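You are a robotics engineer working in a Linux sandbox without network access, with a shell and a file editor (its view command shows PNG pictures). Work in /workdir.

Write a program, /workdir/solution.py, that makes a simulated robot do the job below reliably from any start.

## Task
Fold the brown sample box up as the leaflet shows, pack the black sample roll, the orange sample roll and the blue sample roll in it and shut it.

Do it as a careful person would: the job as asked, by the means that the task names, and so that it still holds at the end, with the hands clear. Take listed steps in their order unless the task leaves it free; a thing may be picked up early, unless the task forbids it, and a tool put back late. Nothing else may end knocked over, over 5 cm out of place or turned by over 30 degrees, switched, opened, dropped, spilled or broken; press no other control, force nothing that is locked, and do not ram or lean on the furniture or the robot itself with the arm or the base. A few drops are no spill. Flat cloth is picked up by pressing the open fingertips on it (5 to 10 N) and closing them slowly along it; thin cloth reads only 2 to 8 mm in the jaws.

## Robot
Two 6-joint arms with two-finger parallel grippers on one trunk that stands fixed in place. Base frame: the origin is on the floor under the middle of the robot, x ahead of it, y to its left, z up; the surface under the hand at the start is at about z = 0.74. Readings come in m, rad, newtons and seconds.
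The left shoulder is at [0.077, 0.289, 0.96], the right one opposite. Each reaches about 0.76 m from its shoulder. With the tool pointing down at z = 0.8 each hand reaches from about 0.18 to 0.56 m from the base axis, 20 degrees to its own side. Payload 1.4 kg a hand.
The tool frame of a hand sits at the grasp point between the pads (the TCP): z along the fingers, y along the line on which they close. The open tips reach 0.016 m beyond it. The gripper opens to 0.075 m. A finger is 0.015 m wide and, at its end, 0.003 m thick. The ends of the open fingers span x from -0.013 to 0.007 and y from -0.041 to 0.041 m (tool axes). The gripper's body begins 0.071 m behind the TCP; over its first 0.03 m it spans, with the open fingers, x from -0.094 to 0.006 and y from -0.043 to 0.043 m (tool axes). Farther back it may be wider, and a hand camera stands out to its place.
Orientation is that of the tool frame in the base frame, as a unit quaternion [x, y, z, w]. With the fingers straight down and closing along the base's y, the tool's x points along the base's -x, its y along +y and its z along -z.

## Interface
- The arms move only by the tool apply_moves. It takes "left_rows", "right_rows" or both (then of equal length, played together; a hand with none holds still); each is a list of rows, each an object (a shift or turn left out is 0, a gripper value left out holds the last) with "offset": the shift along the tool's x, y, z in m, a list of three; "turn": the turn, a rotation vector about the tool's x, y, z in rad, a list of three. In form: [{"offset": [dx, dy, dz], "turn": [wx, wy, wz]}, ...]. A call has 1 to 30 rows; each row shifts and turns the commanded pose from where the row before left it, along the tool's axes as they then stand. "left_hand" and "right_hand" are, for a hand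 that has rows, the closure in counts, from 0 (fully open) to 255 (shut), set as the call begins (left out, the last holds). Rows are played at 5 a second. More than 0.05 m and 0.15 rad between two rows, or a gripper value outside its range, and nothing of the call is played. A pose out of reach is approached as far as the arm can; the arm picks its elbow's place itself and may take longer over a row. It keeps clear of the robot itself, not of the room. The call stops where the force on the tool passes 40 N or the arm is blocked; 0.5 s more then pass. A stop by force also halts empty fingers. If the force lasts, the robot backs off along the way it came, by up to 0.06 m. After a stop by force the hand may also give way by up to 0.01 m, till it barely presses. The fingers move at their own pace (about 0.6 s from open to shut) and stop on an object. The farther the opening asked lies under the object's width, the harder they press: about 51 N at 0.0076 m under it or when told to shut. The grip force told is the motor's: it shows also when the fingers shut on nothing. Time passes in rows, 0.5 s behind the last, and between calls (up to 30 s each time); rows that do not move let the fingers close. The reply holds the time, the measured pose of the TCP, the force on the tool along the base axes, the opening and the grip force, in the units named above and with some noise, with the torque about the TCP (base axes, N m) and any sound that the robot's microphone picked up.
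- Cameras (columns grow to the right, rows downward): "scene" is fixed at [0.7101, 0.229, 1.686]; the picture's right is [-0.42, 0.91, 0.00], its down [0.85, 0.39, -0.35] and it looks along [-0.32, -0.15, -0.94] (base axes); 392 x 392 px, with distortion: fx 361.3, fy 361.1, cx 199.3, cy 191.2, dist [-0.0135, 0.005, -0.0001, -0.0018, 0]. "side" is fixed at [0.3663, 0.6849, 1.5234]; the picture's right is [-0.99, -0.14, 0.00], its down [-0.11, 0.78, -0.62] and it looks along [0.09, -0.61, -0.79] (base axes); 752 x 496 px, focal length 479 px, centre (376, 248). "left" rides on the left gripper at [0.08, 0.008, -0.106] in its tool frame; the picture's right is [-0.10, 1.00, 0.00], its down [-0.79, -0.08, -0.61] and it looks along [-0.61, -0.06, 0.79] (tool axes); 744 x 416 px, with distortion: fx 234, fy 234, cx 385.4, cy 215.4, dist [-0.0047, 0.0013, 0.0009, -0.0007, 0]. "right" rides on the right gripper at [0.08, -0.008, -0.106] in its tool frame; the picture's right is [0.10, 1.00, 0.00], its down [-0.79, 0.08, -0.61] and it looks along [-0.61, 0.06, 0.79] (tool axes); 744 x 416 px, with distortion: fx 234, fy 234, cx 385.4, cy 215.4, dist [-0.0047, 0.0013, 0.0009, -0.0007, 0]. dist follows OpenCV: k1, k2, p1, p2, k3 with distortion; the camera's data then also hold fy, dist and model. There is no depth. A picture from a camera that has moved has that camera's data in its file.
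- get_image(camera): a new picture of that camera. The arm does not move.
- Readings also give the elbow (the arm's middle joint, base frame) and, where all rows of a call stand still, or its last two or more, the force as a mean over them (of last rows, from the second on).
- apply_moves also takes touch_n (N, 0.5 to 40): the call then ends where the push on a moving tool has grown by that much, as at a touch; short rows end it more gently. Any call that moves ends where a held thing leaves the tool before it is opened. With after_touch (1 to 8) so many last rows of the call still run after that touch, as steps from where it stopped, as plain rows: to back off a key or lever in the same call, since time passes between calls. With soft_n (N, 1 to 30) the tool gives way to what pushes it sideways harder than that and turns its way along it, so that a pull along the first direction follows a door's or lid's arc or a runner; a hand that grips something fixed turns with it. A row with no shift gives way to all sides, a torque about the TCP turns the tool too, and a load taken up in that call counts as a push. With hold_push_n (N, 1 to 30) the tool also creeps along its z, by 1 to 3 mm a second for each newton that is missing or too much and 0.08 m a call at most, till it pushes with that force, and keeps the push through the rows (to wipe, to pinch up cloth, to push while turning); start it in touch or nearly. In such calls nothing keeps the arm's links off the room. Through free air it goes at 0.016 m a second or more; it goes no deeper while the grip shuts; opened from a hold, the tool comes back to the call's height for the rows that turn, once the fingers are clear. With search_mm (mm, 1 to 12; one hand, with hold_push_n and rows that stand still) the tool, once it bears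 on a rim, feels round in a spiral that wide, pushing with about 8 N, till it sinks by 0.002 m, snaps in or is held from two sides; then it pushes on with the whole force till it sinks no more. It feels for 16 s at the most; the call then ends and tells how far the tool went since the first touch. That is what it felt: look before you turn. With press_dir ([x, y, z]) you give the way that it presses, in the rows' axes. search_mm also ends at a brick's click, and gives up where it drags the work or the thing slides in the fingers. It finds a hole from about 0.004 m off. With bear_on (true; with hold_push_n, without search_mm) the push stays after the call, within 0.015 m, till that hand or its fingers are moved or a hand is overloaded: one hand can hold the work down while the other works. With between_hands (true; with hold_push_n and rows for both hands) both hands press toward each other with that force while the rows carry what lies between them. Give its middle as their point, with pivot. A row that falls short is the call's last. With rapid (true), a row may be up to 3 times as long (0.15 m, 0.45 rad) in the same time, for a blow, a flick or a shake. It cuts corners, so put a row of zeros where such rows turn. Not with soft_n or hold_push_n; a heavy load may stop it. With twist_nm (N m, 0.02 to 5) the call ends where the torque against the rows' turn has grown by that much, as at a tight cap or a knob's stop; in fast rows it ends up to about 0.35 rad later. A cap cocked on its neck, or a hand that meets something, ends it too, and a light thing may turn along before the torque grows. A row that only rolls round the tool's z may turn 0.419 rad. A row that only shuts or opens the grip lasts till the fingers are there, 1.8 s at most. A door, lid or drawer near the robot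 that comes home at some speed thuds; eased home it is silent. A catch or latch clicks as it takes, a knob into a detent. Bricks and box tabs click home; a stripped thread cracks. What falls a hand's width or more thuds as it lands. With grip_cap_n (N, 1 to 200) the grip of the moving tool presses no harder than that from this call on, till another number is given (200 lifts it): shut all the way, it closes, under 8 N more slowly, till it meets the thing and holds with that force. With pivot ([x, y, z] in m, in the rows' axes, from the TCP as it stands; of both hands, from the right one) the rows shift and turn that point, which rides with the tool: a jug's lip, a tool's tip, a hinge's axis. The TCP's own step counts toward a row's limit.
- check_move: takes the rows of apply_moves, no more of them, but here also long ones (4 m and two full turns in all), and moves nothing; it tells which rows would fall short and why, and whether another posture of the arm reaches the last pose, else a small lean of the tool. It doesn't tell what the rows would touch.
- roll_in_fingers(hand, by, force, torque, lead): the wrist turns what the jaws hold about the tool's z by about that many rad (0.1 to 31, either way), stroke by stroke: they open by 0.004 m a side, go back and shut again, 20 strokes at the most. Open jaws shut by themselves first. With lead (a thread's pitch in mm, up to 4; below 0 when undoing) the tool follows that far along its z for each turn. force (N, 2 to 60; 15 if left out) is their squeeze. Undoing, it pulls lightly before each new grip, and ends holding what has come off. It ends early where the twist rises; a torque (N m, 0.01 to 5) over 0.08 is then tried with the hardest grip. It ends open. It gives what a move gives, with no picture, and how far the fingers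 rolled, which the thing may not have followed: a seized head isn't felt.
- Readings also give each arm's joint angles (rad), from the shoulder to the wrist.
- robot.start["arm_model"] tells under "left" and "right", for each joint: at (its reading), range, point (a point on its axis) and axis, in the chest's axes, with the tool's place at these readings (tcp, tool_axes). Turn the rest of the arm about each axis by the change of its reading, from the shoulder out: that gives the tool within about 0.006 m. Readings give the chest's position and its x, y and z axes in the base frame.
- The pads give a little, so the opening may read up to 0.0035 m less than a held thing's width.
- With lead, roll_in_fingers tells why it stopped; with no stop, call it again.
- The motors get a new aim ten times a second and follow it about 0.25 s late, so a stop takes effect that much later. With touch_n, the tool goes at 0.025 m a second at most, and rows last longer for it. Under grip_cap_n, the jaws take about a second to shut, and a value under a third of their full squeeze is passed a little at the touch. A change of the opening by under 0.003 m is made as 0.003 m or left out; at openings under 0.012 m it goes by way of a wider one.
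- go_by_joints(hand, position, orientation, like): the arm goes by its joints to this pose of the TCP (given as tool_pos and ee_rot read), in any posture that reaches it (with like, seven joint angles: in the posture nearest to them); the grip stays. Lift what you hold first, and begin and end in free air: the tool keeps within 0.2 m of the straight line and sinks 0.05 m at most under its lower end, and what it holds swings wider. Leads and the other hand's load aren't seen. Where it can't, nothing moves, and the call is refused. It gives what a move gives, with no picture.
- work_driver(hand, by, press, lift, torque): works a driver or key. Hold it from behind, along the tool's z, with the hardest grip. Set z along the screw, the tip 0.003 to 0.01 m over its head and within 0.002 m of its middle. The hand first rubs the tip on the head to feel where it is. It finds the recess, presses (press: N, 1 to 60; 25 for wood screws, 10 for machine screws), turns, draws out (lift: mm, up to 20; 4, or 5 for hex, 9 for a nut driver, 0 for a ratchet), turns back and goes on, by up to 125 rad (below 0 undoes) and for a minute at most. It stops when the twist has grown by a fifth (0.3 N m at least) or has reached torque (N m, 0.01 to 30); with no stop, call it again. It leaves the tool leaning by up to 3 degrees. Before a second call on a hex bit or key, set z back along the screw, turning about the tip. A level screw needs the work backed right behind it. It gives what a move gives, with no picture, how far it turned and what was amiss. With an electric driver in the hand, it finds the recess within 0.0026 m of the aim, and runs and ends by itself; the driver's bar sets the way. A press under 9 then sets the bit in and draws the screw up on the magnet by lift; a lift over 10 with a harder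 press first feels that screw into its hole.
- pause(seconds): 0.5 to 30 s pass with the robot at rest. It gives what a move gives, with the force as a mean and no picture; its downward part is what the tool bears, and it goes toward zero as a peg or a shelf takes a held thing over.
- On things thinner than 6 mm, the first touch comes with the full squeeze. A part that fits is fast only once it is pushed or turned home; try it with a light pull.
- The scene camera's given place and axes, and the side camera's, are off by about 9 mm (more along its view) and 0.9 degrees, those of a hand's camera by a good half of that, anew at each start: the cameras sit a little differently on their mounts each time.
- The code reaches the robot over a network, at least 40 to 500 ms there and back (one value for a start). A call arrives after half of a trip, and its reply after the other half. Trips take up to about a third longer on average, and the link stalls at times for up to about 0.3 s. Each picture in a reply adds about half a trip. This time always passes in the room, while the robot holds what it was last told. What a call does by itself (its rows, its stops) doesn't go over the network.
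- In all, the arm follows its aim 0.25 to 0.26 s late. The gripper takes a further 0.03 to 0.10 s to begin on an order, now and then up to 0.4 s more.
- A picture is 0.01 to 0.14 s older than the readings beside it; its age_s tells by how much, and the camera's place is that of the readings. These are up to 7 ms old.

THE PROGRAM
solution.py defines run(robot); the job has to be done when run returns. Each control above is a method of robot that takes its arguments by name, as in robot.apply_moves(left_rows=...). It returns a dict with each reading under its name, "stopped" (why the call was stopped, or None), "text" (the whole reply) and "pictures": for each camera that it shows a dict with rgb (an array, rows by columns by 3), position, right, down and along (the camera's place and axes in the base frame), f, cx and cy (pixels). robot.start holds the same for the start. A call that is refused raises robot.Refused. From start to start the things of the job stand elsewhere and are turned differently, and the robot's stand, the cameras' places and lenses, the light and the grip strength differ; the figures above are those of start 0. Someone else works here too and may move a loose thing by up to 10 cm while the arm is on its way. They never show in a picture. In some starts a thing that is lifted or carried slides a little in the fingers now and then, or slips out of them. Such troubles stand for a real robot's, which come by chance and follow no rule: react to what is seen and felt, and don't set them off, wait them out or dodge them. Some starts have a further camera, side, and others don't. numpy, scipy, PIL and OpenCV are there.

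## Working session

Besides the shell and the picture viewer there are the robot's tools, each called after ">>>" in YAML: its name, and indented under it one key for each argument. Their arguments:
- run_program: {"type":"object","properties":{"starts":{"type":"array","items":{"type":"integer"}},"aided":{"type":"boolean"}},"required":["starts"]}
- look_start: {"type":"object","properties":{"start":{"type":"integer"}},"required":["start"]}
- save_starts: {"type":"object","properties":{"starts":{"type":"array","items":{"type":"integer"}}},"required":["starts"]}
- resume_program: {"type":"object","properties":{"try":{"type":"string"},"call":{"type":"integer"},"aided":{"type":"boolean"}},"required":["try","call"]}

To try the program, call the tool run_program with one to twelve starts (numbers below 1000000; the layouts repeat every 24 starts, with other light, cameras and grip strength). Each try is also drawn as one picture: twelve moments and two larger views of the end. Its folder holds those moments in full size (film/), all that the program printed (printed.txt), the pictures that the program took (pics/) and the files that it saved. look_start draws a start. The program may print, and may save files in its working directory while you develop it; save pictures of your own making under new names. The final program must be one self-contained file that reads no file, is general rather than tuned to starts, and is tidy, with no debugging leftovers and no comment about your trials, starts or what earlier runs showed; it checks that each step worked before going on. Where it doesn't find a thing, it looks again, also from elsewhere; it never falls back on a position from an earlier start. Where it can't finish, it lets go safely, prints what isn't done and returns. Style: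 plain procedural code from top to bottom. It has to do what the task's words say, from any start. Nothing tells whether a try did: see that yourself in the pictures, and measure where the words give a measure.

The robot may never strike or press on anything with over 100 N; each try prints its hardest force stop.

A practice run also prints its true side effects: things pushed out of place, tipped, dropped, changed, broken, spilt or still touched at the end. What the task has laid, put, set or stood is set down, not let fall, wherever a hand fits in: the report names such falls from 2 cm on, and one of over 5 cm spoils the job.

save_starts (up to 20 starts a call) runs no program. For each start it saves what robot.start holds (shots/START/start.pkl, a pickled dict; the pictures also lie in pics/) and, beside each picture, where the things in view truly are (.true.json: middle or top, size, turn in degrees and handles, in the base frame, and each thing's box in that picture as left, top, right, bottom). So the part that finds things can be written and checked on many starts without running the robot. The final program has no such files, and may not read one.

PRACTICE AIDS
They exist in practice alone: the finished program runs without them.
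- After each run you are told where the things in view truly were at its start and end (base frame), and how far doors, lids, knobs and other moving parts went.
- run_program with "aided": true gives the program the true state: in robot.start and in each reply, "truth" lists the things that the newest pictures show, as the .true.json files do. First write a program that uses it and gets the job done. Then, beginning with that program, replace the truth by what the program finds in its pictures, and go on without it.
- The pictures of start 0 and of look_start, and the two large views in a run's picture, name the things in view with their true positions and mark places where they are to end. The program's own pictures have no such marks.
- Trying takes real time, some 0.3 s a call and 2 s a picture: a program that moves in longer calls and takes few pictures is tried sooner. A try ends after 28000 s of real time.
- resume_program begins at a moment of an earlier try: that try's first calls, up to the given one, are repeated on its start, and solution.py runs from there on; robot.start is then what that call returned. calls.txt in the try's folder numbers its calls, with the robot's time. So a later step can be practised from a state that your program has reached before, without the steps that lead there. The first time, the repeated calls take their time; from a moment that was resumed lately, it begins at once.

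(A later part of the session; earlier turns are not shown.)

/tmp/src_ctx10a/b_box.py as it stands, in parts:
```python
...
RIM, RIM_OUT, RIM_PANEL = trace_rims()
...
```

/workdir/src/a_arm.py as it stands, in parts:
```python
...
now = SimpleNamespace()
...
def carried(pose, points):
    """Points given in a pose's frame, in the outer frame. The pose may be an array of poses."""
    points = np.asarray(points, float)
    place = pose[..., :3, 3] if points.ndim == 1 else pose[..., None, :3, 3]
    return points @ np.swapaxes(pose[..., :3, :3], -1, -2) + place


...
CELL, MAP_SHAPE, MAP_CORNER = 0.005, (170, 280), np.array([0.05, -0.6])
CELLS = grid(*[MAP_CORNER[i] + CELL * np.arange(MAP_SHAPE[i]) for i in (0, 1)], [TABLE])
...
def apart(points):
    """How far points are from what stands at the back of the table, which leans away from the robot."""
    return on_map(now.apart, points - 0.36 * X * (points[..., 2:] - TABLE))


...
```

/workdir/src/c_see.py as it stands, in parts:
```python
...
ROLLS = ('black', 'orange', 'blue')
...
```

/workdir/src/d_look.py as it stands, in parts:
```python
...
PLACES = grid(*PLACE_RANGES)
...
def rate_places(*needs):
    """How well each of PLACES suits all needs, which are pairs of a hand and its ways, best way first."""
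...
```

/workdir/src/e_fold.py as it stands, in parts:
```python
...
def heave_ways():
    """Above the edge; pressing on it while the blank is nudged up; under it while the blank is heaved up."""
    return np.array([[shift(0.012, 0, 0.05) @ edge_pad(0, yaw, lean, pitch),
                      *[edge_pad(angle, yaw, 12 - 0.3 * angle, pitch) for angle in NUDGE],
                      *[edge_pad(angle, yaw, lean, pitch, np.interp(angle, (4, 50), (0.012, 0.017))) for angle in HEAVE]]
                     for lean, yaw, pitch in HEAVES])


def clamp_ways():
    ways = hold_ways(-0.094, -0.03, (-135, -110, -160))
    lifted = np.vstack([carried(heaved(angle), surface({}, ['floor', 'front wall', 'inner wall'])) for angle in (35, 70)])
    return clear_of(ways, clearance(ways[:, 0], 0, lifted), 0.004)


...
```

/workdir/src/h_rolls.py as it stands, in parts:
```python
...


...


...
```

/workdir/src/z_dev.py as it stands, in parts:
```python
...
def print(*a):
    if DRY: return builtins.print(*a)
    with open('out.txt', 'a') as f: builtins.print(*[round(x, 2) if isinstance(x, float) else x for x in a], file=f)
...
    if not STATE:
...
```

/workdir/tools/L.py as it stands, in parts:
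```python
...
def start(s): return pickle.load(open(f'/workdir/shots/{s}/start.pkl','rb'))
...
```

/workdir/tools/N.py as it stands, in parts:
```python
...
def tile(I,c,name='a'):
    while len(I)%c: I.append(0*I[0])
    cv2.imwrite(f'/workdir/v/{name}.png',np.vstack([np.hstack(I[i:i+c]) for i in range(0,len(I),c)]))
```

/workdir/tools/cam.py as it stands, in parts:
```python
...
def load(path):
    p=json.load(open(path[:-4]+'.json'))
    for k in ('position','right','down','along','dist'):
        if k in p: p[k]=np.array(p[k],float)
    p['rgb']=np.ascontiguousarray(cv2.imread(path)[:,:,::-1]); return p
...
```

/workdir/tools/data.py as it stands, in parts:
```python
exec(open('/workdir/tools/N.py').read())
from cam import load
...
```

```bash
    for offset in (0, -0.004, 0.004, -0.008, 0.008):
        aim = shift(offset * Y) @ tool
        settle('left', command_for('left', shift(0.014 * Z) @ aim))
        for push in (5, 12, 19, 25):
            move('left', pushing('left', aim, -push * Z), step=0.008)
            if now.clicked or tip_in_box('left')[2] < 0.026:
                break
        move('left', command_for('left', shift(0.02 * Z) @ aim))
        if now.clicked:
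            break
    move('left', command_for('left', vantage))


def roll_front_wall_over():
    """One finger leads the strip up and over the ears, the jaws pinch it shut, and the other hand presses it home."""
    move_box_for(*roll_over_needs())
    way = roll_over_ways()[best_way('right', roll_over_ways())[0]]
    above, start, *tools, pinch, aside, clear = way
    hold_down('left', floor_holds(0.025), way, -25 * Z)
    approach('right', above, ROLL_WIDTH)
    settle('right', command_for('right', start), 4)
    now.clicked = False
    for tool, stage in zip(tools[:-2], ROLL_OVER):
        move('right', pushing('right', tool, [0, *stage[-2:]]), step=0.012)
    for push in np.arange(1.5, -7, -1.5):
        move('right', pushing('right', tools[-2], [0, push, -4]), step=0.012)
        move('right', pushing('right', tools[-1], [0, push - 1, -12]), step=0.012)
        if tip_in_box('right')[2] < 0.028:
            break
    else:
        raise Stuck('the inner wall does not pass the ears')
    move('right', *[pushing('right', pinch, -3 * Z)] * 5, **jaws('right', 0))
    if opening('right') < 0.0065:
        raise Stuck('the pinch missed the inner wall')
    set_jaws('right', 0, 14)
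    move('right', command_for('right', aside))
    expect(3, {**dict.fromkeys(SIDES, 88), **dict.fromkeys(FRONT_EARS, 90), **dict(zip(STRIP, (90, 68, 112)))})
    if not now.clicked:
        press_wall_top()
    expect(3, dict(zip(STRIP, (89, 86, 94) if now.clicked else (57, 39, 83))))
    set_jaws('right', 0.03)
    move('right', reading('right'), command_for('right', clear))


def front_wall_holds():
    overlook('left', STRIP)
    if now.folds['front wall'] < 80 or sum(now.folds[panel] for panel in STRIP) < 245:
        return False
    expect(1, {**dict.fromkeys(SIDES, 88), **dict.fromkeys(FRONT_EARS, 90), **dict(zip(STRIP, (89, 86, 94)))})
    return True
E
cat > src/g_lid.py <<'E'


# ------------------------------------------------------------------ the back wall, and the lid's wings and flap

LID, WINGS = ('back wall', 'lid'), ('right lid wing', 'left lid wing')
NOSE = spin(X, 25, np.array([0, -0.088, 0]))
FLAP_GRIPS = grips_on((0, 0.3), -90 + np.array([0, 15, -15, 30, -30]))


def lid_tilt():
    return now.folds['back wall'] + now.folds['lid']


def front_holds():
    tools = np.array([tip_at((u, -0.083, 0.018), downward(yaw, pitch)) for pitch in (15, 0, 28)
                      for u in (0, -0.03) for yaw in (0, 180)])
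    return np.stack([tools, tools @ BACK, shift(-0.015 * Z) @ tools, NOSE @ tools], 1)


def hold_front(*needs):
    """Grip the finished front wall, carry the box to where it suits the needs, and press it on the table."""
    if now.hold is None:
        move_box_for(('right', front_holds()))
        park('left')
        tool = front_holds()[best_way('right', front_holds())[0], 0]
        take('right', 'floor', tool)
        now.hold = tool
    needs = (*needs, ('right', np.array([[now.hold, shift(-0.015 * Z) @ now.hold, NOSE @ now.hold]])))
    if better_place(*needs) is not None:
        move('right', command_for('right', now.hold))
        look('right')
        carry_for('right', now.hold, *needs)
    bear_down()


def bear_down():
    move('right', pushing('right', now.hold, -14 * Z), step=0.012)


def release_front():
    move('right', reading('right'))
    let_go('right', in_box('right'), 0.03)
    now.hold = None


def led(panel, grip, stages):
    """Tool poses that lead a held panel through stages of the lid's tilt and its own angle."""
    return [frame(panel, {**now.folds, 'back wall': tilt - now.folds['lid'], panel: angle}) @ grip for tilt, angle in stages]


def with_ends(tools):
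    return [tools[0] @ BACK, *tools, tools[-1] @ BACK]


def swing_ways():
    first = NOSE @ frame('lid flap', {**now.folds, 'lid flap': now.folds['lid flap'] + SLACK})
    stages = [(tilt, 0) for tilt in (45, 58, 70, 83, 97, 80, 62)]
    return np.array([with_ends([first @ grip, *led('lid flap', grip, stages)]) for grip in FLAP_GRIPS])


def raise_back_wall():
    """The right hand tips the box forward, so that the left can take the lid by its flap and swing it up."""
    hold_front(('left', swing_ways()))
    way = swing_ways()[best_way('left', swing_ways(), other_arm('left'))[0]]
    move('right', *[command_for('right', shift(0.003 * Z) @ blend(now.hold, NOSE @ now.hold, part)) for part in (0, 1)])
    flat, now.box = now.box, now.box @ NOSE
    expect(5, {panel: now.folds[panel] for panel in LID})
    take('left', 'lid flap', inverse(NOSE) @ way[1], 0.04)
    now.seen['left'], now.box = now.seen['left'] @ inverse(NOSE), flat
    move('left', command_for('left', blend(way[1], way[2], 0.5)))
    move('right', command_for('right', now.hold))
    bear_down()
    overbend('left', way, 30, 8)
    expect(8, {'back wall': 36, 'lid': 10, 'lid flap': 0})
    let_go('left', way[-2])


def lid_is_up(tilt):
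    overlook('left', LID)
    return lid_tilt() > tilt


def wing_ways(wing, last):
    su, first = np.sign(PANELS[wing][1][0]), now.folds[wing] + 10
    turns = [*(first + (last - first) * np.array([0, 0.2, 0.4, 0.6, 0.8, 1, 0.8])), rest_after(wing, last)]
    grips = [grips_on((0.094 * su, 0.257), [-90 - su * slant])[int((su > 0) == camera_in)]
             for camera_in, slant in ((True, 20), (True, 10), (True, 30), (True, 0), (False, 35), (False, 48))]
    return np.array([with_ends(led(wing, grip, zip(lid_tilt() + rise * np.array([0, 0.5, 0.9, 1, 1, 1, 1, 0.6]), turns)))
                     for grip in grips for rise in (15, 0, 30)])


def flap_ways(last):
    turns = [*np.linspace(now.folds['lid flap'] + SLACK, last, 6), 115, 90]
    return np.array([with_ends(led('lid flap', grip, zip([*np.linspace(lid_tilt(), low, 6), low + 10, lid_tilt() - 5], turns)))
                     for low in (28, 20) for grip in FLAP_GRIPS])


def fold_in_air(panel, ways, last):
    """Take a panel of the raised lid by its faces, turn it well past square and keep it there a while."""
    hold_front(('left', ways[:, ::2]), ('left', ways))
    way = ways[best_way('left', ways, other_arm('left'))[0]]
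    take('left', panel, way[1], 0.045)
    overbend('left', way, 30 if last > 125 else 0.5, 8)
    expect(8, {panel: rest_after(panel, last), **{each: now.folds[each] for each in LID}})
    let_go('left', way[-2])


def fold_wings(enough):
    for wing in [wing for wing in WINGS if now.folds[wing] < enough]:
        aim = OVERBENT + 2 + 2 * now.attempt
        if now.folds[wing] < 40 and rate_places(('left', wing_ways(wing, aim)[:, ::2]), ('right', front_holds())).max() < 0.3:
            fold_in_air(wing, wing_ways(wing, 100), 100)
            overlook('left', WINGS)
        fold_in_air(wing, wing_ways(wing, aim), aim)
        overlook('left', WINGS)


def fold_flap():
    aim = OVERBENT + 2 * now.attempt
    fold_in_air('lid flap', flap_ways(aim), aim)


# ------------------------------------------------------------------ pushing the lid

LID_PUSHES = [(lean, aside) for lean in (48, 38) for aside in (10, 0, 25)]


def lid_push(first, last, lean, aside):
    """The shut fingers follow one spot on the back of the lid: their poses, and the directions in which they push."""
    tools, pushes = [], []
    for tilt in np.arange(first, last + 1, 3):
        back = min(0.8 * tilt, 86)
        lid = frame('lid', {'back wall': back, 'lid': tilt - back})
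        leant = np.interp(tilt, (60, 130), (lean, 22))
        spot = (0, 0.25, -0.002 - 0.04 * max(sin(110 - tilt - leant), 0))
        tools.append(tip_at(carried(lid, spot), spin(-X, leant) @ downward(0, aside)))
        pushes.append(lid[:3, :3] @ (Z - np.interp(tilt, (60, 100, 140, 175), (0, 0.5, 0.5, 0)) * Y))
    return np.array(tools), np.array(pushes)


def lid_push_ways():
    ways = [lid_push(35, 180, *each)[0][::8] for each in LID_PUSHES]
    return np.array([[shift(0, 0.06, 0.07) @ way[0], shift(0.03 * Y) @ way[0], *way] for way in ways])


def push_lid(last):
    """Push the lid forward, as hard as the hand's lag asks for, till it is there or sticks. The poses so far."""
    tools, pushes = lid_push(min(lid_tilt(), 110), last, *LID_PUSHES[best_way('left', lid_push_ways())[0]])
    approach('left', shift(0, 0.06, 0.07) @ tools[0], 0)
    move('left', command_for('left', shift(0.035 * Y) @ tools[0]))
    tips, done, force, stride, most = carried(tools, TIP), 0, 2, 4, 6
    for _ in tools:
        aim = min(done + stride, len(tools) - 1)
        move('left', pushing('left', tools[aim], force * pushes[aim]), step=0.015)
        before, tip = done, tip_in_box('left')
        done = np.linalg.norm(tips[:aim + stride] - tip, axis=1).argmin()
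        if done >= len(tools) - 2 or (force >= most and done <= before):
            break
        force = np.clip(force + np.clip(200 * (tips[aim] - tip) @ pushes[aim], -2, 2), 0, most)
    return tools[:done + 1]


def leave_lid(tools):
    """Back along the way that the lid was pushed, so that it cannot spring."""
    move('left', *[command_for('left', shift(0.004 * Z) @ tool) for tool in tools[::-3]],
         command_for('left', shift(0, 0.05, 0.05) @ tools[0]), step=0.02)


def stop_ways():
    tools = np.array([tip_at((0, -0.094, 0.014), leaning(yaw, -90 + aside, lean))
                      for lean in (35, 25) for aside in (0, -25, 25) for yaw in (0, 90, 45)])
    return np.stack([tools, shift(0, -0.02, 0.06) @ tools], 1)


def closing_needs():
    return [('left', lid_push_ways()), ('right', stop_ways())]


def bend_lid_up():
    """While the box is still held, bend the lid well forward, so that it will stand up out of the way."""
    hold_front(*closing_needs(), *[('right', packing_ways(slot)) for slot in SLOTS])
    tools = push_lid(124)
    wait(30)
    leave_lid(tools)
    expect(8, {'back wall': 47, 'lid': 13})


def tuck_flap(stop):
    """The flap stands on the front wall: push it in, ever harder, till the lid sinks under the left hand."""
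    settle('right', command_for('right', shift(0, -0.003, 0.036) @ stop), 4)
    ready, inward = now.command['right'], now.box[:3, 1]
    height = tip_in_box('left')[2]
    for push in range(0, 17, 2):
        move('right', loaded('right', shift(0.012 * inward) @ ready, push * inward), step=0.008)
        if tip_in_box('left')[2] < height - 0.007:
            break
    move('right', ready)


def shut_lid():
    """The right fingers keep the box from sliding while the left hand pushes the lid over and down."""
    if better_place(*closing_needs()) is not None:
        hold_front(*closing_needs())
        release_front()
    stop, above = stop_ways()[best_way('right', stop_ways())[0]]
    approach('right', above, 0)
    settle('right', command_for('right', stop), 4)
    tools = push_lid(180)
    if tip_in_box('left')[2] < 0.08:
        if tip_in_box('left')[2] > 0.05:
            tuck_flap(stop)
        down = shift(0, 0, 0.042 - carried(tools[-1], TIP)[2]) @ tools[-1]
        move('left', *[pushing('left', down, -push * Z) for push in (4, 8)], step=0.008)
        wait(20)
    shut = tip_in_box('left')[2] < 0.05
    leave_lid(tools[-(1 + len(tools) // 2):] if shut else tools)
    move('right', command_for('right', above))
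    expect(12, {'back wall': 90, 'lid': 88} if shut else {'back wall': 52, 'lid': 35})
E
cat > src/h_rolls.py <<'E'


# ------------------------------------------------------------------ the rolls

SLOTS = ((0, 0.035), (0.035, -0.03), (-0.035, -0.03))
ASIDE = grid(np.arange(0.28, 0.6, 0.02), (-0.32, -0.34, -0.36), [TABLE])
AROUND = grid(np.arange(-0.05, 0.051, 0.003), np.arange(-0.05, 0.051, 0.003), [0])


def roll_grips(pitches, yaws=(0, 20, -20, 40, -40, 60, -60, 90, -90)):
    """Ways to grip a roll, about its foot: at it, above it, and pressing it down."""
    tools = np.array([tip_at(0.008 * Z, downward(yaw, pitch)) for pitch in pitches for yaw in yaws])
    return np.stack([shift(Z * z) @ tools for z in (0, 0.07, -0.007)], 1)


def rate_grips(ways, spots):
    return rate('right', np.array([shift(spot) for spot in spots]), ways)


def locate_roll(roll):
    """Find a roll on the table: from above it, or else with the right hand's camera from several places."""
    park('right')
    for camera, y in (('scene', None), ('right', None), ('right', -0.25), ('right', -0.05)):
        if y:
            travel('right', shift(0.38, y, 0.93) @ downward(0), 0.9)
        spot, like = find_roll(picture(camera), roll, CELLS[now.inside.ravel() > 0])
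        if like > 0.62:
            now.rolls[roll] = spot
            return
    raise Stuck(f'no camera shows the {roll} roll')


def see_roll(roll, spot):
    view = picture('right')
    spot, like = find_roll(view, roll, spot + AROUND)
    if like < 0.4:
        raise Stuck(f'the {roll} roll is not where it should be')
    return shift(fit_roll(view, roll, spot))


def pick_roll(roll, ways):
    """Grip the roll by the best of these ways. Gives that grip, and the roll's foot as the hand saw it."""
    spot = now.rolls[roll]
    others = [other + ROLL_RADIUS * CIRCLE + z * Z for name, other in now.rolls.items() if name != roll for z in (0.01, 0.025)]
    gaps = clearance(shift(spot) @ ways[:, 0], 0.075, np.vstack([*others, carried(now.box, surface(now.folds)) - 0.006 * Z]))
    suits = np.minimum(rate_grips(ways, [spot])[0], 0.5) + np.minimum(gaps, 0.008) / 0.015 - rank(ways)
    grip, above, _ = ways[suits.argmax()]
    set_jaws('right', 0.075, rows=1)
    travel('right', command_for('right', above, shift(spot)))
    foot = see_roll(roll, spot)
    settle('right', command_for('right', shift(0.03 * Z) @ grip, foot))
    foot = see_roll(roll, foot[:3, 3])
    correct('right', command_for('right', grip, foot), 4)
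    set_jaws('right', 0, 15, 6)
    if not holds_roll('right'):
        raise Stuck(f'the fingers missed the {roll} roll')
    return grip, foot


def set_roll_down(tool):
    """Lower the held roll till it bears on what is under it, open the jaws a little and rise."""
    correct('right', shift(0.012 * Z) @ tool, 4)
    move('right', loaded('right', shift(-0.014 * Z) @ now.command['right'], -3 * Z), step=0.008)
    move('right', reading('right'))
    set_jaws('right', 0.066)
    withdraw('right')


def set_aside(roll):
    """Carry a roll, low over the table, to a free spot on the right where the hand can take it upright."""
    ways, spot = roll_grips((0, 15, 28, 40, 48)), now.rolls[roll]
    free = [(on_map(now.inside, ASIDE) - 0.04) / 0.03, (apart(ASIDE) - 0.05) / 0.03,
            rate_grips(roll_grips((0, 15)), ASIDE).max(1) - 0.2,
            *[(np.linalg.norm(ASIDE - other, axis=1) - 0.075) / 0.03 for name, other in now.rolls.items() if name != roll]]
    worth = np.minimum(rate_grips(ways, ASIDE), np.minimum(np.min(free, 0), 0.4)[:, None])
    usable = worth.max(0) > min(0.2, worth.max() - 0.05)
    grip, foot = pick_roll(roll, ways[usable])
    worth = np.minimum(rate_grips(np.array([[grip]]), ASIDE)[:, 0], np.minimum(np.min(free, 0), 0.4))
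    goal = ASIDE[(worth - 0.5 * np.linalg.norm(ASIDE - spot, axis=1)).argmax()]
    here, there = command_for('right', grip, foot), command_for('right', grip, shift(*goal[:2], foot[2, 3]))
    move('right', shift(0.04 * Z) @ here, shift(0.04 * Z) @ there, step=0.02)
    set_roll_down(there)
    now.rolls[roll] = goal


def easy_to_take(spot):
    return rate_grips(roll_grips((0, 15)), [spot]).max() > 0.2


def in_the_way(roll):
    return now.rolls[roll][1] > -0.275 or not easy_to_take(now.rolls[roll])


def clear_rolls():
    for roll in sorted(now.rolls, key=lambda roll: now.rolls[roll][0]):
        if in_the_way(roll):
            set_aside(roll)


def rolls_are_clear():
    for roll in ROLLS:
        locate_roll(roll)
    return not any(in_the_way(roll) for roll in ROLLS)


def packing_ways(slot, pitches=(0, 15)):
    return shift(*slot, CARD) @ roll_grips(pitches, (0, 15, -15))


def pack(roll, slot):
    """Carry a roll low up to the box, lift it just over the front wall and set it down on the floor."""
    if now.hold is not None:
        release_front()
    if better_place(('right', packing_ways(slot))) is not None:
        hold_front(*closing_needs(), ('right', packing_ways(slot)))
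        release_front()
    park('left')
    locate_roll(roll)
    if not easy_to_take(now.rolls[roll]):
        set_aside(roll)
    pitch = max((0, 15), key=lambda pitch: min(best_way('right', packing_ways(slot, [pitch]))[1], 0.3,
                                               rate_grips(roll_grips([pitch]), [now.rolls[roll]]).max()))
    tool = packing_ways(slot, [pitch])[best_way('right', packing_ways(slot, [pitch]))[0], 0]
    grip, foot = pick_roll(roll, roll_grips([pitch]))
    now.seen['right'] = shift(0, 0, foot[2, 3] - TABLE) @ now.box
    before = shift(0, -0.15 - slot[1], 0) @ tool
    move('right', command_for('right', shift(0.038 * Z) @ grip, foot), command_for('right', shift(0.035 * Z) @ before), step=0.02)
    look('right', afresh=True)
    correct('right', command_for('right', shift(0.05 * Z) @ before), 4)
    move('right', trailed('right', command_for('right', shift(0.05 * Z) @ tool), 4), step=0.02)
    look('right')
    correct('right', command_for('right', shift(0.04 * Z) @ tool), 4)
    set_roll_down(command_for('right', tool))


def is_packed(roll):
    overlook('right', ['floor'])
    spots = carried(now.seen['right'], grid(np.arange(-0.056, 0.057, 0.003), np.arange(-0.056, 0.063, 0.003), [CARD]))
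    if find_roll(now.view, roll, spots)[1] < 0.4:
        return False
    del now.rolls[roll]
    return True
E
cat > src/i_run.py <<'E'


# ------------------------------------------------------------------ the job

ATTEMPTS = 5


def get_ready(robot):
    """Measure the fingers in their cameras, find the blank and chart the table."""
    now.robot, now.reply = robot, robot.start
    now.command = {hand: reading(hand) for hand in SIGN}
    now.cast, now.seen, now.rolls, now.hold, now.clicked, now.attempt, now.lost = {}, {}, {}, None, False, 0, False
    now.folds, now.doubts = dict.fromkeys(NAMES[1:], 0), dict.fromkeys(NAMES[1:], 0.3)
    now.inside = now.apart = np.ones(MAP_SHAPE)
    views = {camera: view_of(camera, robot.start['pictures'][camera]) for camera in CAMERAS}
    now.tips = {hand: find_tips(hand, views[hand]) for hand in SIGN}
    views = [hide_arms(view, camera) for camera, view in views.items()]
    now.box = lying_at(place_of(find_box(views[0], ANYWHERE)[0]))
    survey()
    chart_table(views + [picture(camera) for camera in CAMERAS])
    now.doubts = dict.fromkeys(NAMES[1:], 1.5)


def let_all_go():
    """Set down what is held, open the jaws and draw both hands back."""
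    now.hold = None
    for hand in SIGN:
        move(hand, reading(hand))
    if holds_roll('right'):
        drop = carried(reading('right') @ shift(now.tips['right']), TIP)[2] - TABLE - 0.008
        move('right', shift(-drop * Z) @ reading('right'), step=0.008)
    for hand in SIGN:
        if reading(hand)[2, 3] < 0.94:
            set_jaws(hand, min(opening(hand) + 0.02, 0.075))
            move(hand, reading(hand) @ BACK, shift(0.03 * Z) @ reading(hand) @ BACK, step=0.015)


def carry_out(words, panels, action, check):
    """Do one step and check it. After a mishap: let go, look at everything anew and try again."""
    for now.attempt in range(ATTEMPTS):
        try:
            if now.lost:
                let_all_go()
                expect(30, {panel: now.folds[panel] for panel in panels})
                survey()
                now.lost = False
                if check():
                    return
            action()
            if check():
                return
            print(f'To {words} did not work at once.')
        except (Stuck, now.robot.Refused) as trouble:
            print(f'Trouble when trying to {words}: {trouble}')
            now.lost = True
    raise Stuck(f'I could not {words}')


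def fold_pack_and_shut():
    carry_out('find the rolls', (), lambda: [locate_roll(roll) for roll in ROLLS], lambda: len(now.rolls) == len(ROLLS))
    carry_out('move the rolls out of the way', (), clear_rolls, rolls_are_clear)
    carry_out('fold the side walls up', SIDES + BACK_EARS + FRONT_EARS, fold_sides, lambda: stand('left', SIDES, *SIDES_SQUARE))
    carry_out('fold the back ears in', BACK_EARS, lambda: fold_ears('left', BACK_EARS, 150, 82),
              lambda: stand('right', BACK_EARS, 82))
    carry_out('fold the front ears in', FRONT_EARS, lambda: fold_ears('right', FRONT_EARS, 144, 78),
              lambda: stand('left', FRONT_EARS, 78))
    carry_out('raise the front wall', STRIP, tip_box, lambda: stand('right', STRIP[:1], 20))
    carry_out('roll the inner wall over', STRIP, roll_front_wall_over, front_wall_holds)
    carry_out('raise the back wall', LID, raise_back_wall, lambda: lid_is_up(35))
    carry_out("fold the lid's wings in", LID + WINGS, lambda: fold_wings(84), lambda: stand('left', WINGS, 84))
    carry_out("fold the lid's flap in", (*LID, 'lid flap'), fold_flap, lambda: stand('left', ['lid flap'], 78))
    carry_out('stand the lid up', LID, bend_lid_up, lambda: lid_is_up(48))
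    for roll, slot in zip(ROLLS, SLOTS):
        carry_out(f'pack the {roll} roll', (), lambda: pack(roll, slot), lambda: is_packed(roll))
    carry_out('shut the lid', LID, shut_lid, lambda: lid_is_up(170))


def run(robot):
    try:
        get_ready(robot)
        fold_pack_and_shut()
    except Stuck as why:
        print(f'The job is not done: {why}, nor any step after that.')
    for _ in range(2):
        try:
            if now.lost or now.hold is not None:
                let_all_go()
            for hand in SIGN:
                park(hand)
            return
        except (Stuck, robot.Refused):
            now.lost = True
E
cat > src/z_dev.py <<'E'


# ================= development overlay: only logs
import pickle, base64, time, builtins
np.set_printoptions(precision=3, suppress=True, linewidth=200)
SH={'left side':'LS','right side':'RS','left front ear':'LFE','right front ear':'RFE','left back ear':'LBE','right back ear':'RBE','front wall':'FW','wall top':'WT','inner wall':'IW','back wall':'BW','lid':'LID','lid flap':'FL','left lid wing':'LW','right lid wing':'RW'}
TR = {}; DRY = False; DEV = SimpleNamespace(step=0, first=0, last=99, tmax=2400, sights=[], fresh=set(), t0=time.process_time())
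class Enough(Exception): pass
class Spy:
    def __init__(s, robot, n): s.r = robot; s.n = n; s.start = robot.start; s.Refused = robot.Refused; s.note(robot.start, 'start')
    def note(s, r, name):
        tr = r.get('truth')
        if tr:
            new = {t['name'].replace('brown sample box', '').strip(): t for t in (tr['things'] if isinstance(tr, dict) else tr)}; TR.update(new); DEV.fresh = set(new)
            if 'lid' in new and 'back wall' not in new and '' in new and not new['']['tilt'] > 6: guess_bw()
        with open('log.pkl', 'ab') as f: pickle.dump((s.n, name, {k: v for k, v in r.items() if k not in ('pictures', 'truth')}, dict(getattr(now, 'command', {})), dict(TR)), f)
        ex = [l for l in r['text'].split('\n') if l and not l.startswith(('left_', 'right_', 'chest', 't:', 'stopped')) and 'allow a turn' not in l and 'stops so far' not in l]
        if name not in ('get_image', 'start', 'pause') and (ex or r['stopped']): print('   |', s.n, name[:2], str(r['stopped'] or '')[:80], ' / '.join(ex)[:150])
    def __getattr__(s, name):
        def call(**kw):
            if now.reply['t'] > DEV.tmax: raise Enough
            s.n += 1; r = getattr(s.r, name)(**kw); s.note(r, name); return r
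        return call
def guess_bw():
    p = carried(inverse(tbox()), TR['lid']['pivot']); TR['back wall'] = {'now': float(np.degrees(np.arctan2(p[2] - 0.0015 - 2 * (TR['']['centre'][2] - 0.7415), p[1] - 0.0866)))}; DEV.fresh.add('back wall')
def tfolds(): return {k: TR[k]['now'] if k in TR else 0 for k in SH}
def tbox(): return lying_at([*TR['']['centre'][:2], TR['']['yaw']])
def ints(v): return str(np.round(v).astype(int).tolist()).replace(' ', '')
def state(every=False):
    T = tfolds() if TR else now.folds; s = []
    for k in SH:
        t, e = T[k], now.folds[k]; new = k in DEV.fresh or not TR
        if (every and max(abs(t), abs(e)) > 2.5) or abs(t - DEV.told.get(k, 0)) > 3.5 or (new and abs(t - e) > 5):
            s.append(f'{SH[k]}{t:.0f}' + ('' if new else '?') + (f'/{e:.0f}' if abs(t - e) > 1.5 else '')); DEV.told[k] = t
    return ' '.join(s)
DEV.told = {}
def tell(tag='', hand=None, every=False):
    s = f"{now.robot.n} t{now.reply['t']:.0f} {tag} {state(every)} box{ints(place_of(tbox() if '' in TR else now.box) * [1000, 1000, 1])}"
    if '' in TR: s += (' tilt%d' % TR['']['tilt'] if TR['']['tilt'] > 2 else '') + ' e' + ints((place_of(now.box) - place_of(tbox())) * [1000, 1000, 1])
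    if hand in now.seen: s += f" tip{ints(tip_in_box(hand) * 1000)} w{opening(hand) * 1000:.1f} F{ints(now.box[:3, :3].T @ now.reply[hand + '_contact_force'])}"
    print(s)
def print(*a):
    if DRY: return builtins.print(*a)
    with open('out.txt', 'a') as f: builtins.print(*[round(x, 2) if isinstance(x, float) else x for x in a], file=f)
    if a and isinstance(a[0], str) and a[0].startswith(('The job', 'Trouble', 'To ', 'END')): builtins.print(a[0][:150])
def snapshot(): return {k: v for k, v in vars(now).items() if k not in ('robot', 'reply', 'view')}
def mark(name): pickle.dump((now.robot.n, snapshot(), TR, DEV.step), open(f'state_{name}.pkl', 'wb'))
def traced(name, hand=None):
    f = globals()[name]
    def g(*a, **k):
        r = f(*a, **k); tell(' ' + name + ''.join(' ' + SH.get(x, x) for x in a if isinstance(x, str) and x not in SIGN), a[0] if a and isinstance(a[0], str) and a[0] in SIGN else hand); return r
    globals()[name] = g
_look, _see, _carry_out, _ready, _run, _best, _see_roll, _locate = look, see_box, carry_out, get_ready, run, best_way, see_roll, locate_roll
def see_box(*a):
    r = _see(*a); DEV.sights.append(r[-1]); return r
def look(hand, afresh=False):
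    DEV.sights = []; before = pickle.dumps({k: v for k, v in snapshot().items() if k not in ('inside', 'apart')}); r = _look(hand, afresh)
    with open('looks.pkl', 'ab') as f: pickle.dump((now.robot.n, hand, afresh, before, now.reply | {'pictures': None, 'truth': None}, dict(TR), set(DEV.fresh), r, dict(now.folds), now.seen[hand], DEV.sights), f)
    if not r or max(DEV.sights) < 0.7: tell(f'  LOOK {r} q{np.round(DEV.sights, 2).tolist()}', hand)
    return r
def best_way(hand, ways, near=None):
    r = _best(hand, ways, near); import sys; who = sys._getframe(1).f_code.co_name
    if r[1] < 0.15 and who[0] != '<' and who != 'best_ear_way': print('   poor way', who, hand, r[0], round(r[1], 2))
    return r
def roll_error(roll, spot): return ints((spot - TR[roll + ' sample roll']['centre'] + 0.0125 * Z) * 1000) if roll + ' sample roll' in TR else ''
def see_roll(roll, spot):
    r = _see_roll(roll, spot); print('  see_roll', now.robot.n, roll, ints(r[:3, 3] * 1000), 'e', roll_error(roll, r[:3, 3])); return r
def locate_roll(roll):
    _locate(roll); print('  locate', roll, ints(now.rolls[roll] * 1000), 'e', roll_error(roll, now.rolls[roll]))
def carry_out(words, *a):
    DEV.step += 1
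    if DEV.step <= DEV.first: return
    if DEV.step > DEV.last: raise Enough
    _carry_out(words, *a); tell(f'== {DEV.step} {words} a{now.attempt} cpu{time.process_time() - DEV.t0:.0f}:', every=True); mark(DEV.step)
def get_ready(robot):
    if not STATE:
        now.reply = robot.start; _ready(Spy(robot, 0)); return tell('ready')
    n, st, tr, DEV.first = pickle.loads(base64.b64decode(STATE)); vars(now).update(st); TR.update(tr); DEV.told = tfolds()
    now.reply = robot.start; now.robot = Spy(robot, n)
    if 'left_tool_pos' not in now.reply: now.reply = now.robot.r.pause(seconds=0.5)
def run(robot):
    try: _run(robot)
    except Enough: pass
    print(f"END step {DEV.step} t{now.reply['t']:.0f} " + state(True))
for n in 'drag_to hold_down take carry_for overbend let_go nudge_blank heave_blank overlook survey press_wall_top pick_roll set_roll_down push_lid leave_lid tuck_flap let_all_go'.split():
    traced(n, {'nudge_blank': 'left', 'heave_blank': 'left', 'push_lid': 'left', 'tuck_flap': 'left', 'press_wall_top': 'right', 'pick_roll': 'right'}.get(n))
E
cat > mk <<'E'
#!/usr/bin/env python3
# ./mk EXP [RUN[:START] STEP]   (EXP: - = overlay only, final = no overlay)
import sys,glob,base64,pickle
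src=''.join(open(f).read() for f in sorted(glob.glob('/workdir/src/[a-y]_*.py')))
st=''
if len(sys.argv)>2:
    a=sys.argv[2].split(':'); d=glob.glob(f'/workdir/runs/{int(a[0]):03d}_'+('start'+a[1] if a[1:] else '*'))[0]; S=pickle.load(open(f'{d}/state_{sys.argv[3]}.pkl','rb'))
    st=base64.b64encode(pickle.dumps(S)).decode(); print('resume',d.split('/')[-1],S[0])
if sys.argv[1]!='final':
    src+='\nSTATE=%r\n'%st+open('/workdir/src/z_dev.py').read()
    if sys.argv[1]!='-': src+=open(f'/workdir/exp/{sys.argv[1]}.py').read()
compile(src,'s','exec'); open('/workdir/solution.py','w').write(src)
E
cat > tools/dry.py <<'E'
# dry.py START: run solution.py on a kinematic fake robot; the first look uses the saved start pictures
import sys,pickle,os,numpy as np,time,json
os.makedirs('/tmp/dry'+sys.argv[1],exist_ok=True); os.chdir('/tmp/dry'+sys.argv[1]); G={}; exec(open('/workdir/solution.py').read(),G); now=G['now']; R=G['Rotation']
st=pickle.load(open(f'/workdir/shots/{sys.argv[1]}/start.pkl','rb')); st.pop('truth',0)
T={t['name']:t for t in json.load(open(f'/workdir/shots/{sys.argv[1]}/pics/000_scene.true.json'))['things']}
class Fake:
    class Refused(Exception): pass
    def __init__(s):
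        s.T={h:G['pose_of'](st[h+'_tool_pos'],R.from_quat(st[h+'_ee_rot']).as_matrix()) for h in G['SIGN']}; s.w={h:.075 for h in s.T}; s.t=0; s.cap=200; s.start=st; s.said={}
    def rep(s,text=''):
        r={'stopped':None,'text':text,'t':s.t}
        for h,T in s.T.items(): r.update({h+'_tool_pos':T[:3,3].copy(),h+'_ee_rot':R.from_matrix(T[:3,:3]).as_quat(),h+'_opening':s.w[h] or (.05 if s.cap==15 and h=='right' else .008),h+'_grasp_force':0 if s.w[h] else 20,h+'_contact_force':np.zeros(3)})
        return r
    def say(s,what,h,g):
        f=sys._getframe(2); names=[]
        while f: names.append(f.f_code.co_name); f=f.f_back
        names=[n for n in names if n not in ('g','call','play','move','<lambda>')]
        if s.said.get(what,-9)<s.t-3: print('   !!!',what,h,round(g,3),names[:3]); s.said[what]=s.t
    def apply_moves(s,**k):
        s.cap=k.get('grip_cap_n',s.cap); free='travel' in [sys._getframe(i).f_code.co_name for i in range(1,5)]
        for h in s.T:
            if h+'_hand' in k: s.w[h]=.075*(1-k[h+'_hand']/255)
            for row in k.get(h+'_rows',[]):
                s.T[h]=s.T[h]@G['pose_of'](row['offset'],R.from_rotvec(row.get('turn',[0,0,0])).as_matrix()); s.t+=.2
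                o=G['OTHER'][h]; g=G['gap_between'](G['posture'](h,s.T[h])[2],G['arm_balls'](o,s.T[o]))
                if g<0: s.say('arms',h,g)
                if free:
                    g=G['clearance'](s.T[h]@G['shift'](now.tips[h]),s.w[h],G['carried'](now.box,G['surface'](now.folds)))
                    if g<.006: s.say('card',h,g)
        s.t+=.8; return s.rep('click' if 'press_wall_top' in [sys._getframe(i).f_code.co_name for i in range(1,6)] else '')
    def pause(s,seconds): s.t+=seconds; return s.rep()
def look(h,afresh=False): now.seen[h]=now.box; now.view=None; return True
G['look']=look; G['survey']=lambda:None; ct=G['chart_table']; G['chart_table']=lambda v:ct(v[:3]); G['picture']=lambda c:None
G['locate_roll']=lambda r:now.rolls.setdefault(r,np.array([*T[r+' sample roll']['centre'][:2],.74])); G['see_roll']=lambda r,s:G['shift'](s); G['find_roll']=lambda *a:(0,1)
tb=G['tip_in_box']; G['tip_in_box']=lambda h:tb(h)*[1,1,.3 if sys._getframe(1).f_code.co_name in('roll_front_wall_over','shut_lid') else 1]
tell=G['tell']; G['tell']=lambda tag='',h=None,every=False: tell(tag,None,False) if tag.split()[0] in ('==','carry_for','drag_to') or '-v' in sys.argv else None
mv=G['move']
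def move(h,*p,**k):
    mv(h,*p,**k)
    if now.command[h] is not p[-1]: print('   !!! short',h,sys._getframe(1).f_code.co_name,sys._getframe(2).f_code.co_name,G['posture'](h,p[-1])[0].round(2),'%.3f'%G['posture'](h,p[-1])[1])
G['move']=move; G['DRY']=True; G['print']=lambda *a:None if 'click' in str(a) else print(*a); G['run'](Fake())
E
./mk -; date; (time python3 tools/dry.py 0) 2>&1 | tail -70 | cut -c1-150 & python3 tools/dry.py 14 > /tmp/d14 2>&1; wait; tail -40 /tmp/d14 | cut -c1-150
```

```text
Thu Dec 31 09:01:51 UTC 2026
0 t0 == 1 find the rolls a0 cpu4:  box[418,148,-11]
33 t53 == 2 move the rolls out of the way a0 cpu4:  box[418,148,-11]
   poor way better_place left 7 -0.75
41 t68  drag_to  box[390,155,5]
70 t139  carry_for LS35 RS80 box[428,130,5]
74 t166  carry_for RS88 RFE-18 RBE-18 box[478,105,5]
83 t182  carry_for LS88 box[390,105,55]
87 t211  carry_for LFE-18 LBE-18 box[403,105,0]
91 t220 == 3 fold the side walls up a0 cpu9:  box[403,105,0]
121 t311 == 4 fold the back ears in a0 cpu9: LBE90 RBE90 box[403,105,0]
   poor way better_place right 2 -1.36
   poor way better_place right 2 -0.71
128 t328  carry_for  box[353,5,20]
159 t418 == 5 fold the front ears in a0 cpu11: LFE86 RFE86 box[353,5,20]
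169 t449  carry_for FW28 box[315,30,45]
173 t457 == 6 raise the front wall a0 cpu14:  box[315,30,45]
   poor way press_wall_top left 0 -0.01
204 t515 == 7 roll the inner wall over a0 cpu14: LFE90 RFE90 FW89 WT86 IW94 box[315,30,45]
   poor way better_place left 9 -0.94
211 t531  carry_for  box[365,30,-5]
228 t587 == 8 raise the back wall a0 cpu16: BW36 LID10 box[365,30,-5]
   poor way better_place left 11 -1.21
   poor way better_place left 11 -1.21
230 t591  carry_for  box[340,30,20]
   poor way better_place left 3 -0.79
   poor way better_place left 3 -1.6
245 t651  carry_for RW90 box[415,30,-20]
   poor way better_place left 0 -0.94
   poor way better_place left 0 -0.94
260 t677  carry_for LW59 box[415,5,5]
274 t733 == 9 fold the lid's wings in a0 cpu26: LW90 box[415,5,5]
287 t784 == 10 fold the lid's flap in a0 cpu26: FL88 box[415,5,5]
301 t838 == 11 stand the lid up a0 cpu26: BW47 box[415,5,5]
321 t871 == 12 pack the black roll a0 cpu26:  box[415,5,5]
337 t898 == 13 pack the orange roll a0 cpu27:  box[415,5,5]
353 t926 == 14 pack the blue roll a0 cpu27:  box[415,5,5]
376 t983 == 15 shut the lid a0 cpu27: BW90 LID88 box[415,5,5]
END step 15 t987 LS88 RS88 LFE90 RFE90 LBE90 RBE90 FW89 WT86 IW94 BW90 LID88 FL88 LW90 RW90

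real	0m28.167s
user	0m24.040s
sys	0m3.800s
0 t0 == 1 find the rolls a0 cpu4:  box[492,88,6]
   !!! short right travel pick_roll [ 0.27  1.41  0.26  0.78  1.52 -0.06] 0.000
Trouble when trying to move the rolls out of the way: the right hand did not get where it was sent
   !!! short right travel pick_roll [ 0.27  1.41  0.26  0.78  1.52 -0.06] 0.000
Trouble when trying to move the rolls out of the way: the right hand did not get where it was sent
   !!! short right travel pick_roll [ 0.27  1.41  0.26  0.78  1.52 -0.06] 0.000
Trouble when trying to move the rolls out of the way: the right hand did not get where it was sent
   !!! short right travel pick_roll [ 0.27  1.41  0.26  0.78  1.52 -0.06] 0.000
Trouble when trying to move the rolls out of the way: the right hand did not get where it was sent
   !!! short right travel pick_roll [ 0.27  1.41  0.26  0.78  1.52 -0.06] 0.000
Trouble when trying to move the rolls out of the way: the right hand did not get where it was sent
The job is not done: I could not move the rolls out of the way, nor any step after that.
END step 2 t83 
```

```bash
cd /workdir; cat > /tmp/maps.py <<'E'
exec(open('/workdir/tools/N.py').read())
import json
def ready(s):
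    st=pickle.load(open(f'/workdir/shots/{s}/start.pkl','rb')); global survey,picture,chart_table
    class R: start=st
    ct=chart_table; survey=lambda:None; picture=lambda c:None; chart_table=lambda v:ct(v[:3]); get_ready(R); chart_table=ct
    T={t['name']:t for t in json.load(open(f'/workdir/shots/{s}/pics/000_scene.true.json'))['things']}
    now.rolls={r:np.array([*T[r+' sample roll']['centre'][:2],.74]) for r in ROLLS}
    return {k:v for k,v in vars(now).items() if k not in('robot','reply')}
M={s:ready(s) for s in range(int(sys.argv[1]),24,2)}; pickle.dump(M,open(f'/workdir/tools/maps{sys.argv[1]}.pkl','wb'))
E
python3 /tmp/maps.py 0 & python3 /tmp/maps.py 1; wait
cat >> tools/N.py <<'E'
def maps(): return {**pickle.load(open('/workdir/tools/maps0.pkl','rb')),**pickle.load(open('/workdir/tools/maps1.pkl','rb'))}
E
python3 - <<'E'
exec(open('/workdir/tools/N.py').read())
M=maps(); I=[]
for s in range(24):
    vars(now).update(M[s]); im=np.uint8(np.dstack([(now.apart<0)*150+50,(now.inside>0)*120+50,(now.apart<0)*150+50])); px=lambda p:tuple(np.int32((np.array(p[:2])-MAP_CORNER)/CELL)[::-1].tolist())
    for p in carried(now.box,RIM): cv2.circle(im,px(p),0,(0,120,255))
    t=''
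    for r,p in now.rolls.items():
        cv2.circle(im,px(p),5,(255,255,255)); w=roll_grips((0,15,28,40,48)); e=rate_grips(w,[p])[0]; a=now.apart; now.apart=np.ones(MAP_SHAPE); e2=rate_grips(w,[p])[0]; now.apart=a
        if e.max()<.4: t+=f' {r} {p[:2]} {e.max():.2f} {e2.max():.2f} i{e2.argmax()} ap{apart(p):.3f}'
    R=now.rolls; now.rolls={}; W=rate_places(('left',heave_ways()[:,::2]),('right',clamp_ways())); t+=f' heave {W.max():.2f} {PLACES[W.argmax()]} edge {CELLS[now.inside.ravel()>0,0].min():.2f}'
    print(s,t); cv2.putText(im,str(s),(2,12),0,.5,(255,255,255)); I.append(im)
tile(I,5)
E
```

```text
0  heave 0.60 [ 0.328 -0.045 55.   ] edge 0.23
1  heave 0.60 [ 0.328 -0.045 55.   ] edge 0.17
2  heave 0.60 [ 0.403 -0.045 35.   ] edge 0.30
3  heave 0.60 [ 0.353 -0.045 40.   ] edge 0.24
4  heave 0.60 [ 0.328 -0.045 55.   ] edge 0.18
5  heave 0.60 [ 0.328 -0.045 55.   ] edge 0.20
6  heave 0.60 [ 0.39  -0.045 35.   ] edge 0.30
7  heave 0.60 [ 0.353 -0.045 40.   ] edge 0.25
8  heave 0.60 [ 0.353 -0.045 40.   ] edge 0.24
9  heave 0.60 [ 0.328 -0.045 55.   ] edge 0.22
10  heave 0.60 [ 0.39  -0.045 35.   ] edge 0.29
11  heave 0.60 [ 0.328 -0.045 55.   ] edge 0.20
12  heave 0.60 [ 0.365 -0.045 35.   ] edge 0.27
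13  heave 0.60 [ 0.403 -0.045 35.   ] edge 0.31
14  blue [ 0.697 -0.119] 0.05 0.05 i36 ap0.194 heave 0.60 [ 0.44  -0.045 45.   ] edge 0.34
15  heave 0.60 [ 0.328 -0.045 55.   ] edge 0.23
16  heave 0.60 [ 0.328 -0.045 55.   ] edge 0.19
17  heave 0.60 [ 0.328 -0.045 55.   ] edge 0.21
18  blue [ 0.716 -0.135] 0.05 0.05 i36 ap0.140 heave 0.60 [ 0.403 -0.045 35.   ] edge 0.30
19  heave 0.60 [ 0.328 -0.045 55.   ] edge 0.22
20  orange [ 0.671 -0.101] 0.34 0.34 i28 ap0.149 heave 0.60 [ 0.353 -0.045 40.   ] edge 0.26
21  heave 0.60 [ 0.328 -0.045 55.   ] edge 0.18
22  heave 0.60 [ 0.353 -0.045 40.   ] edge 0.25
23  heave 0.60 [ 0.353 -0.045 40.   ] edge 0.24
```

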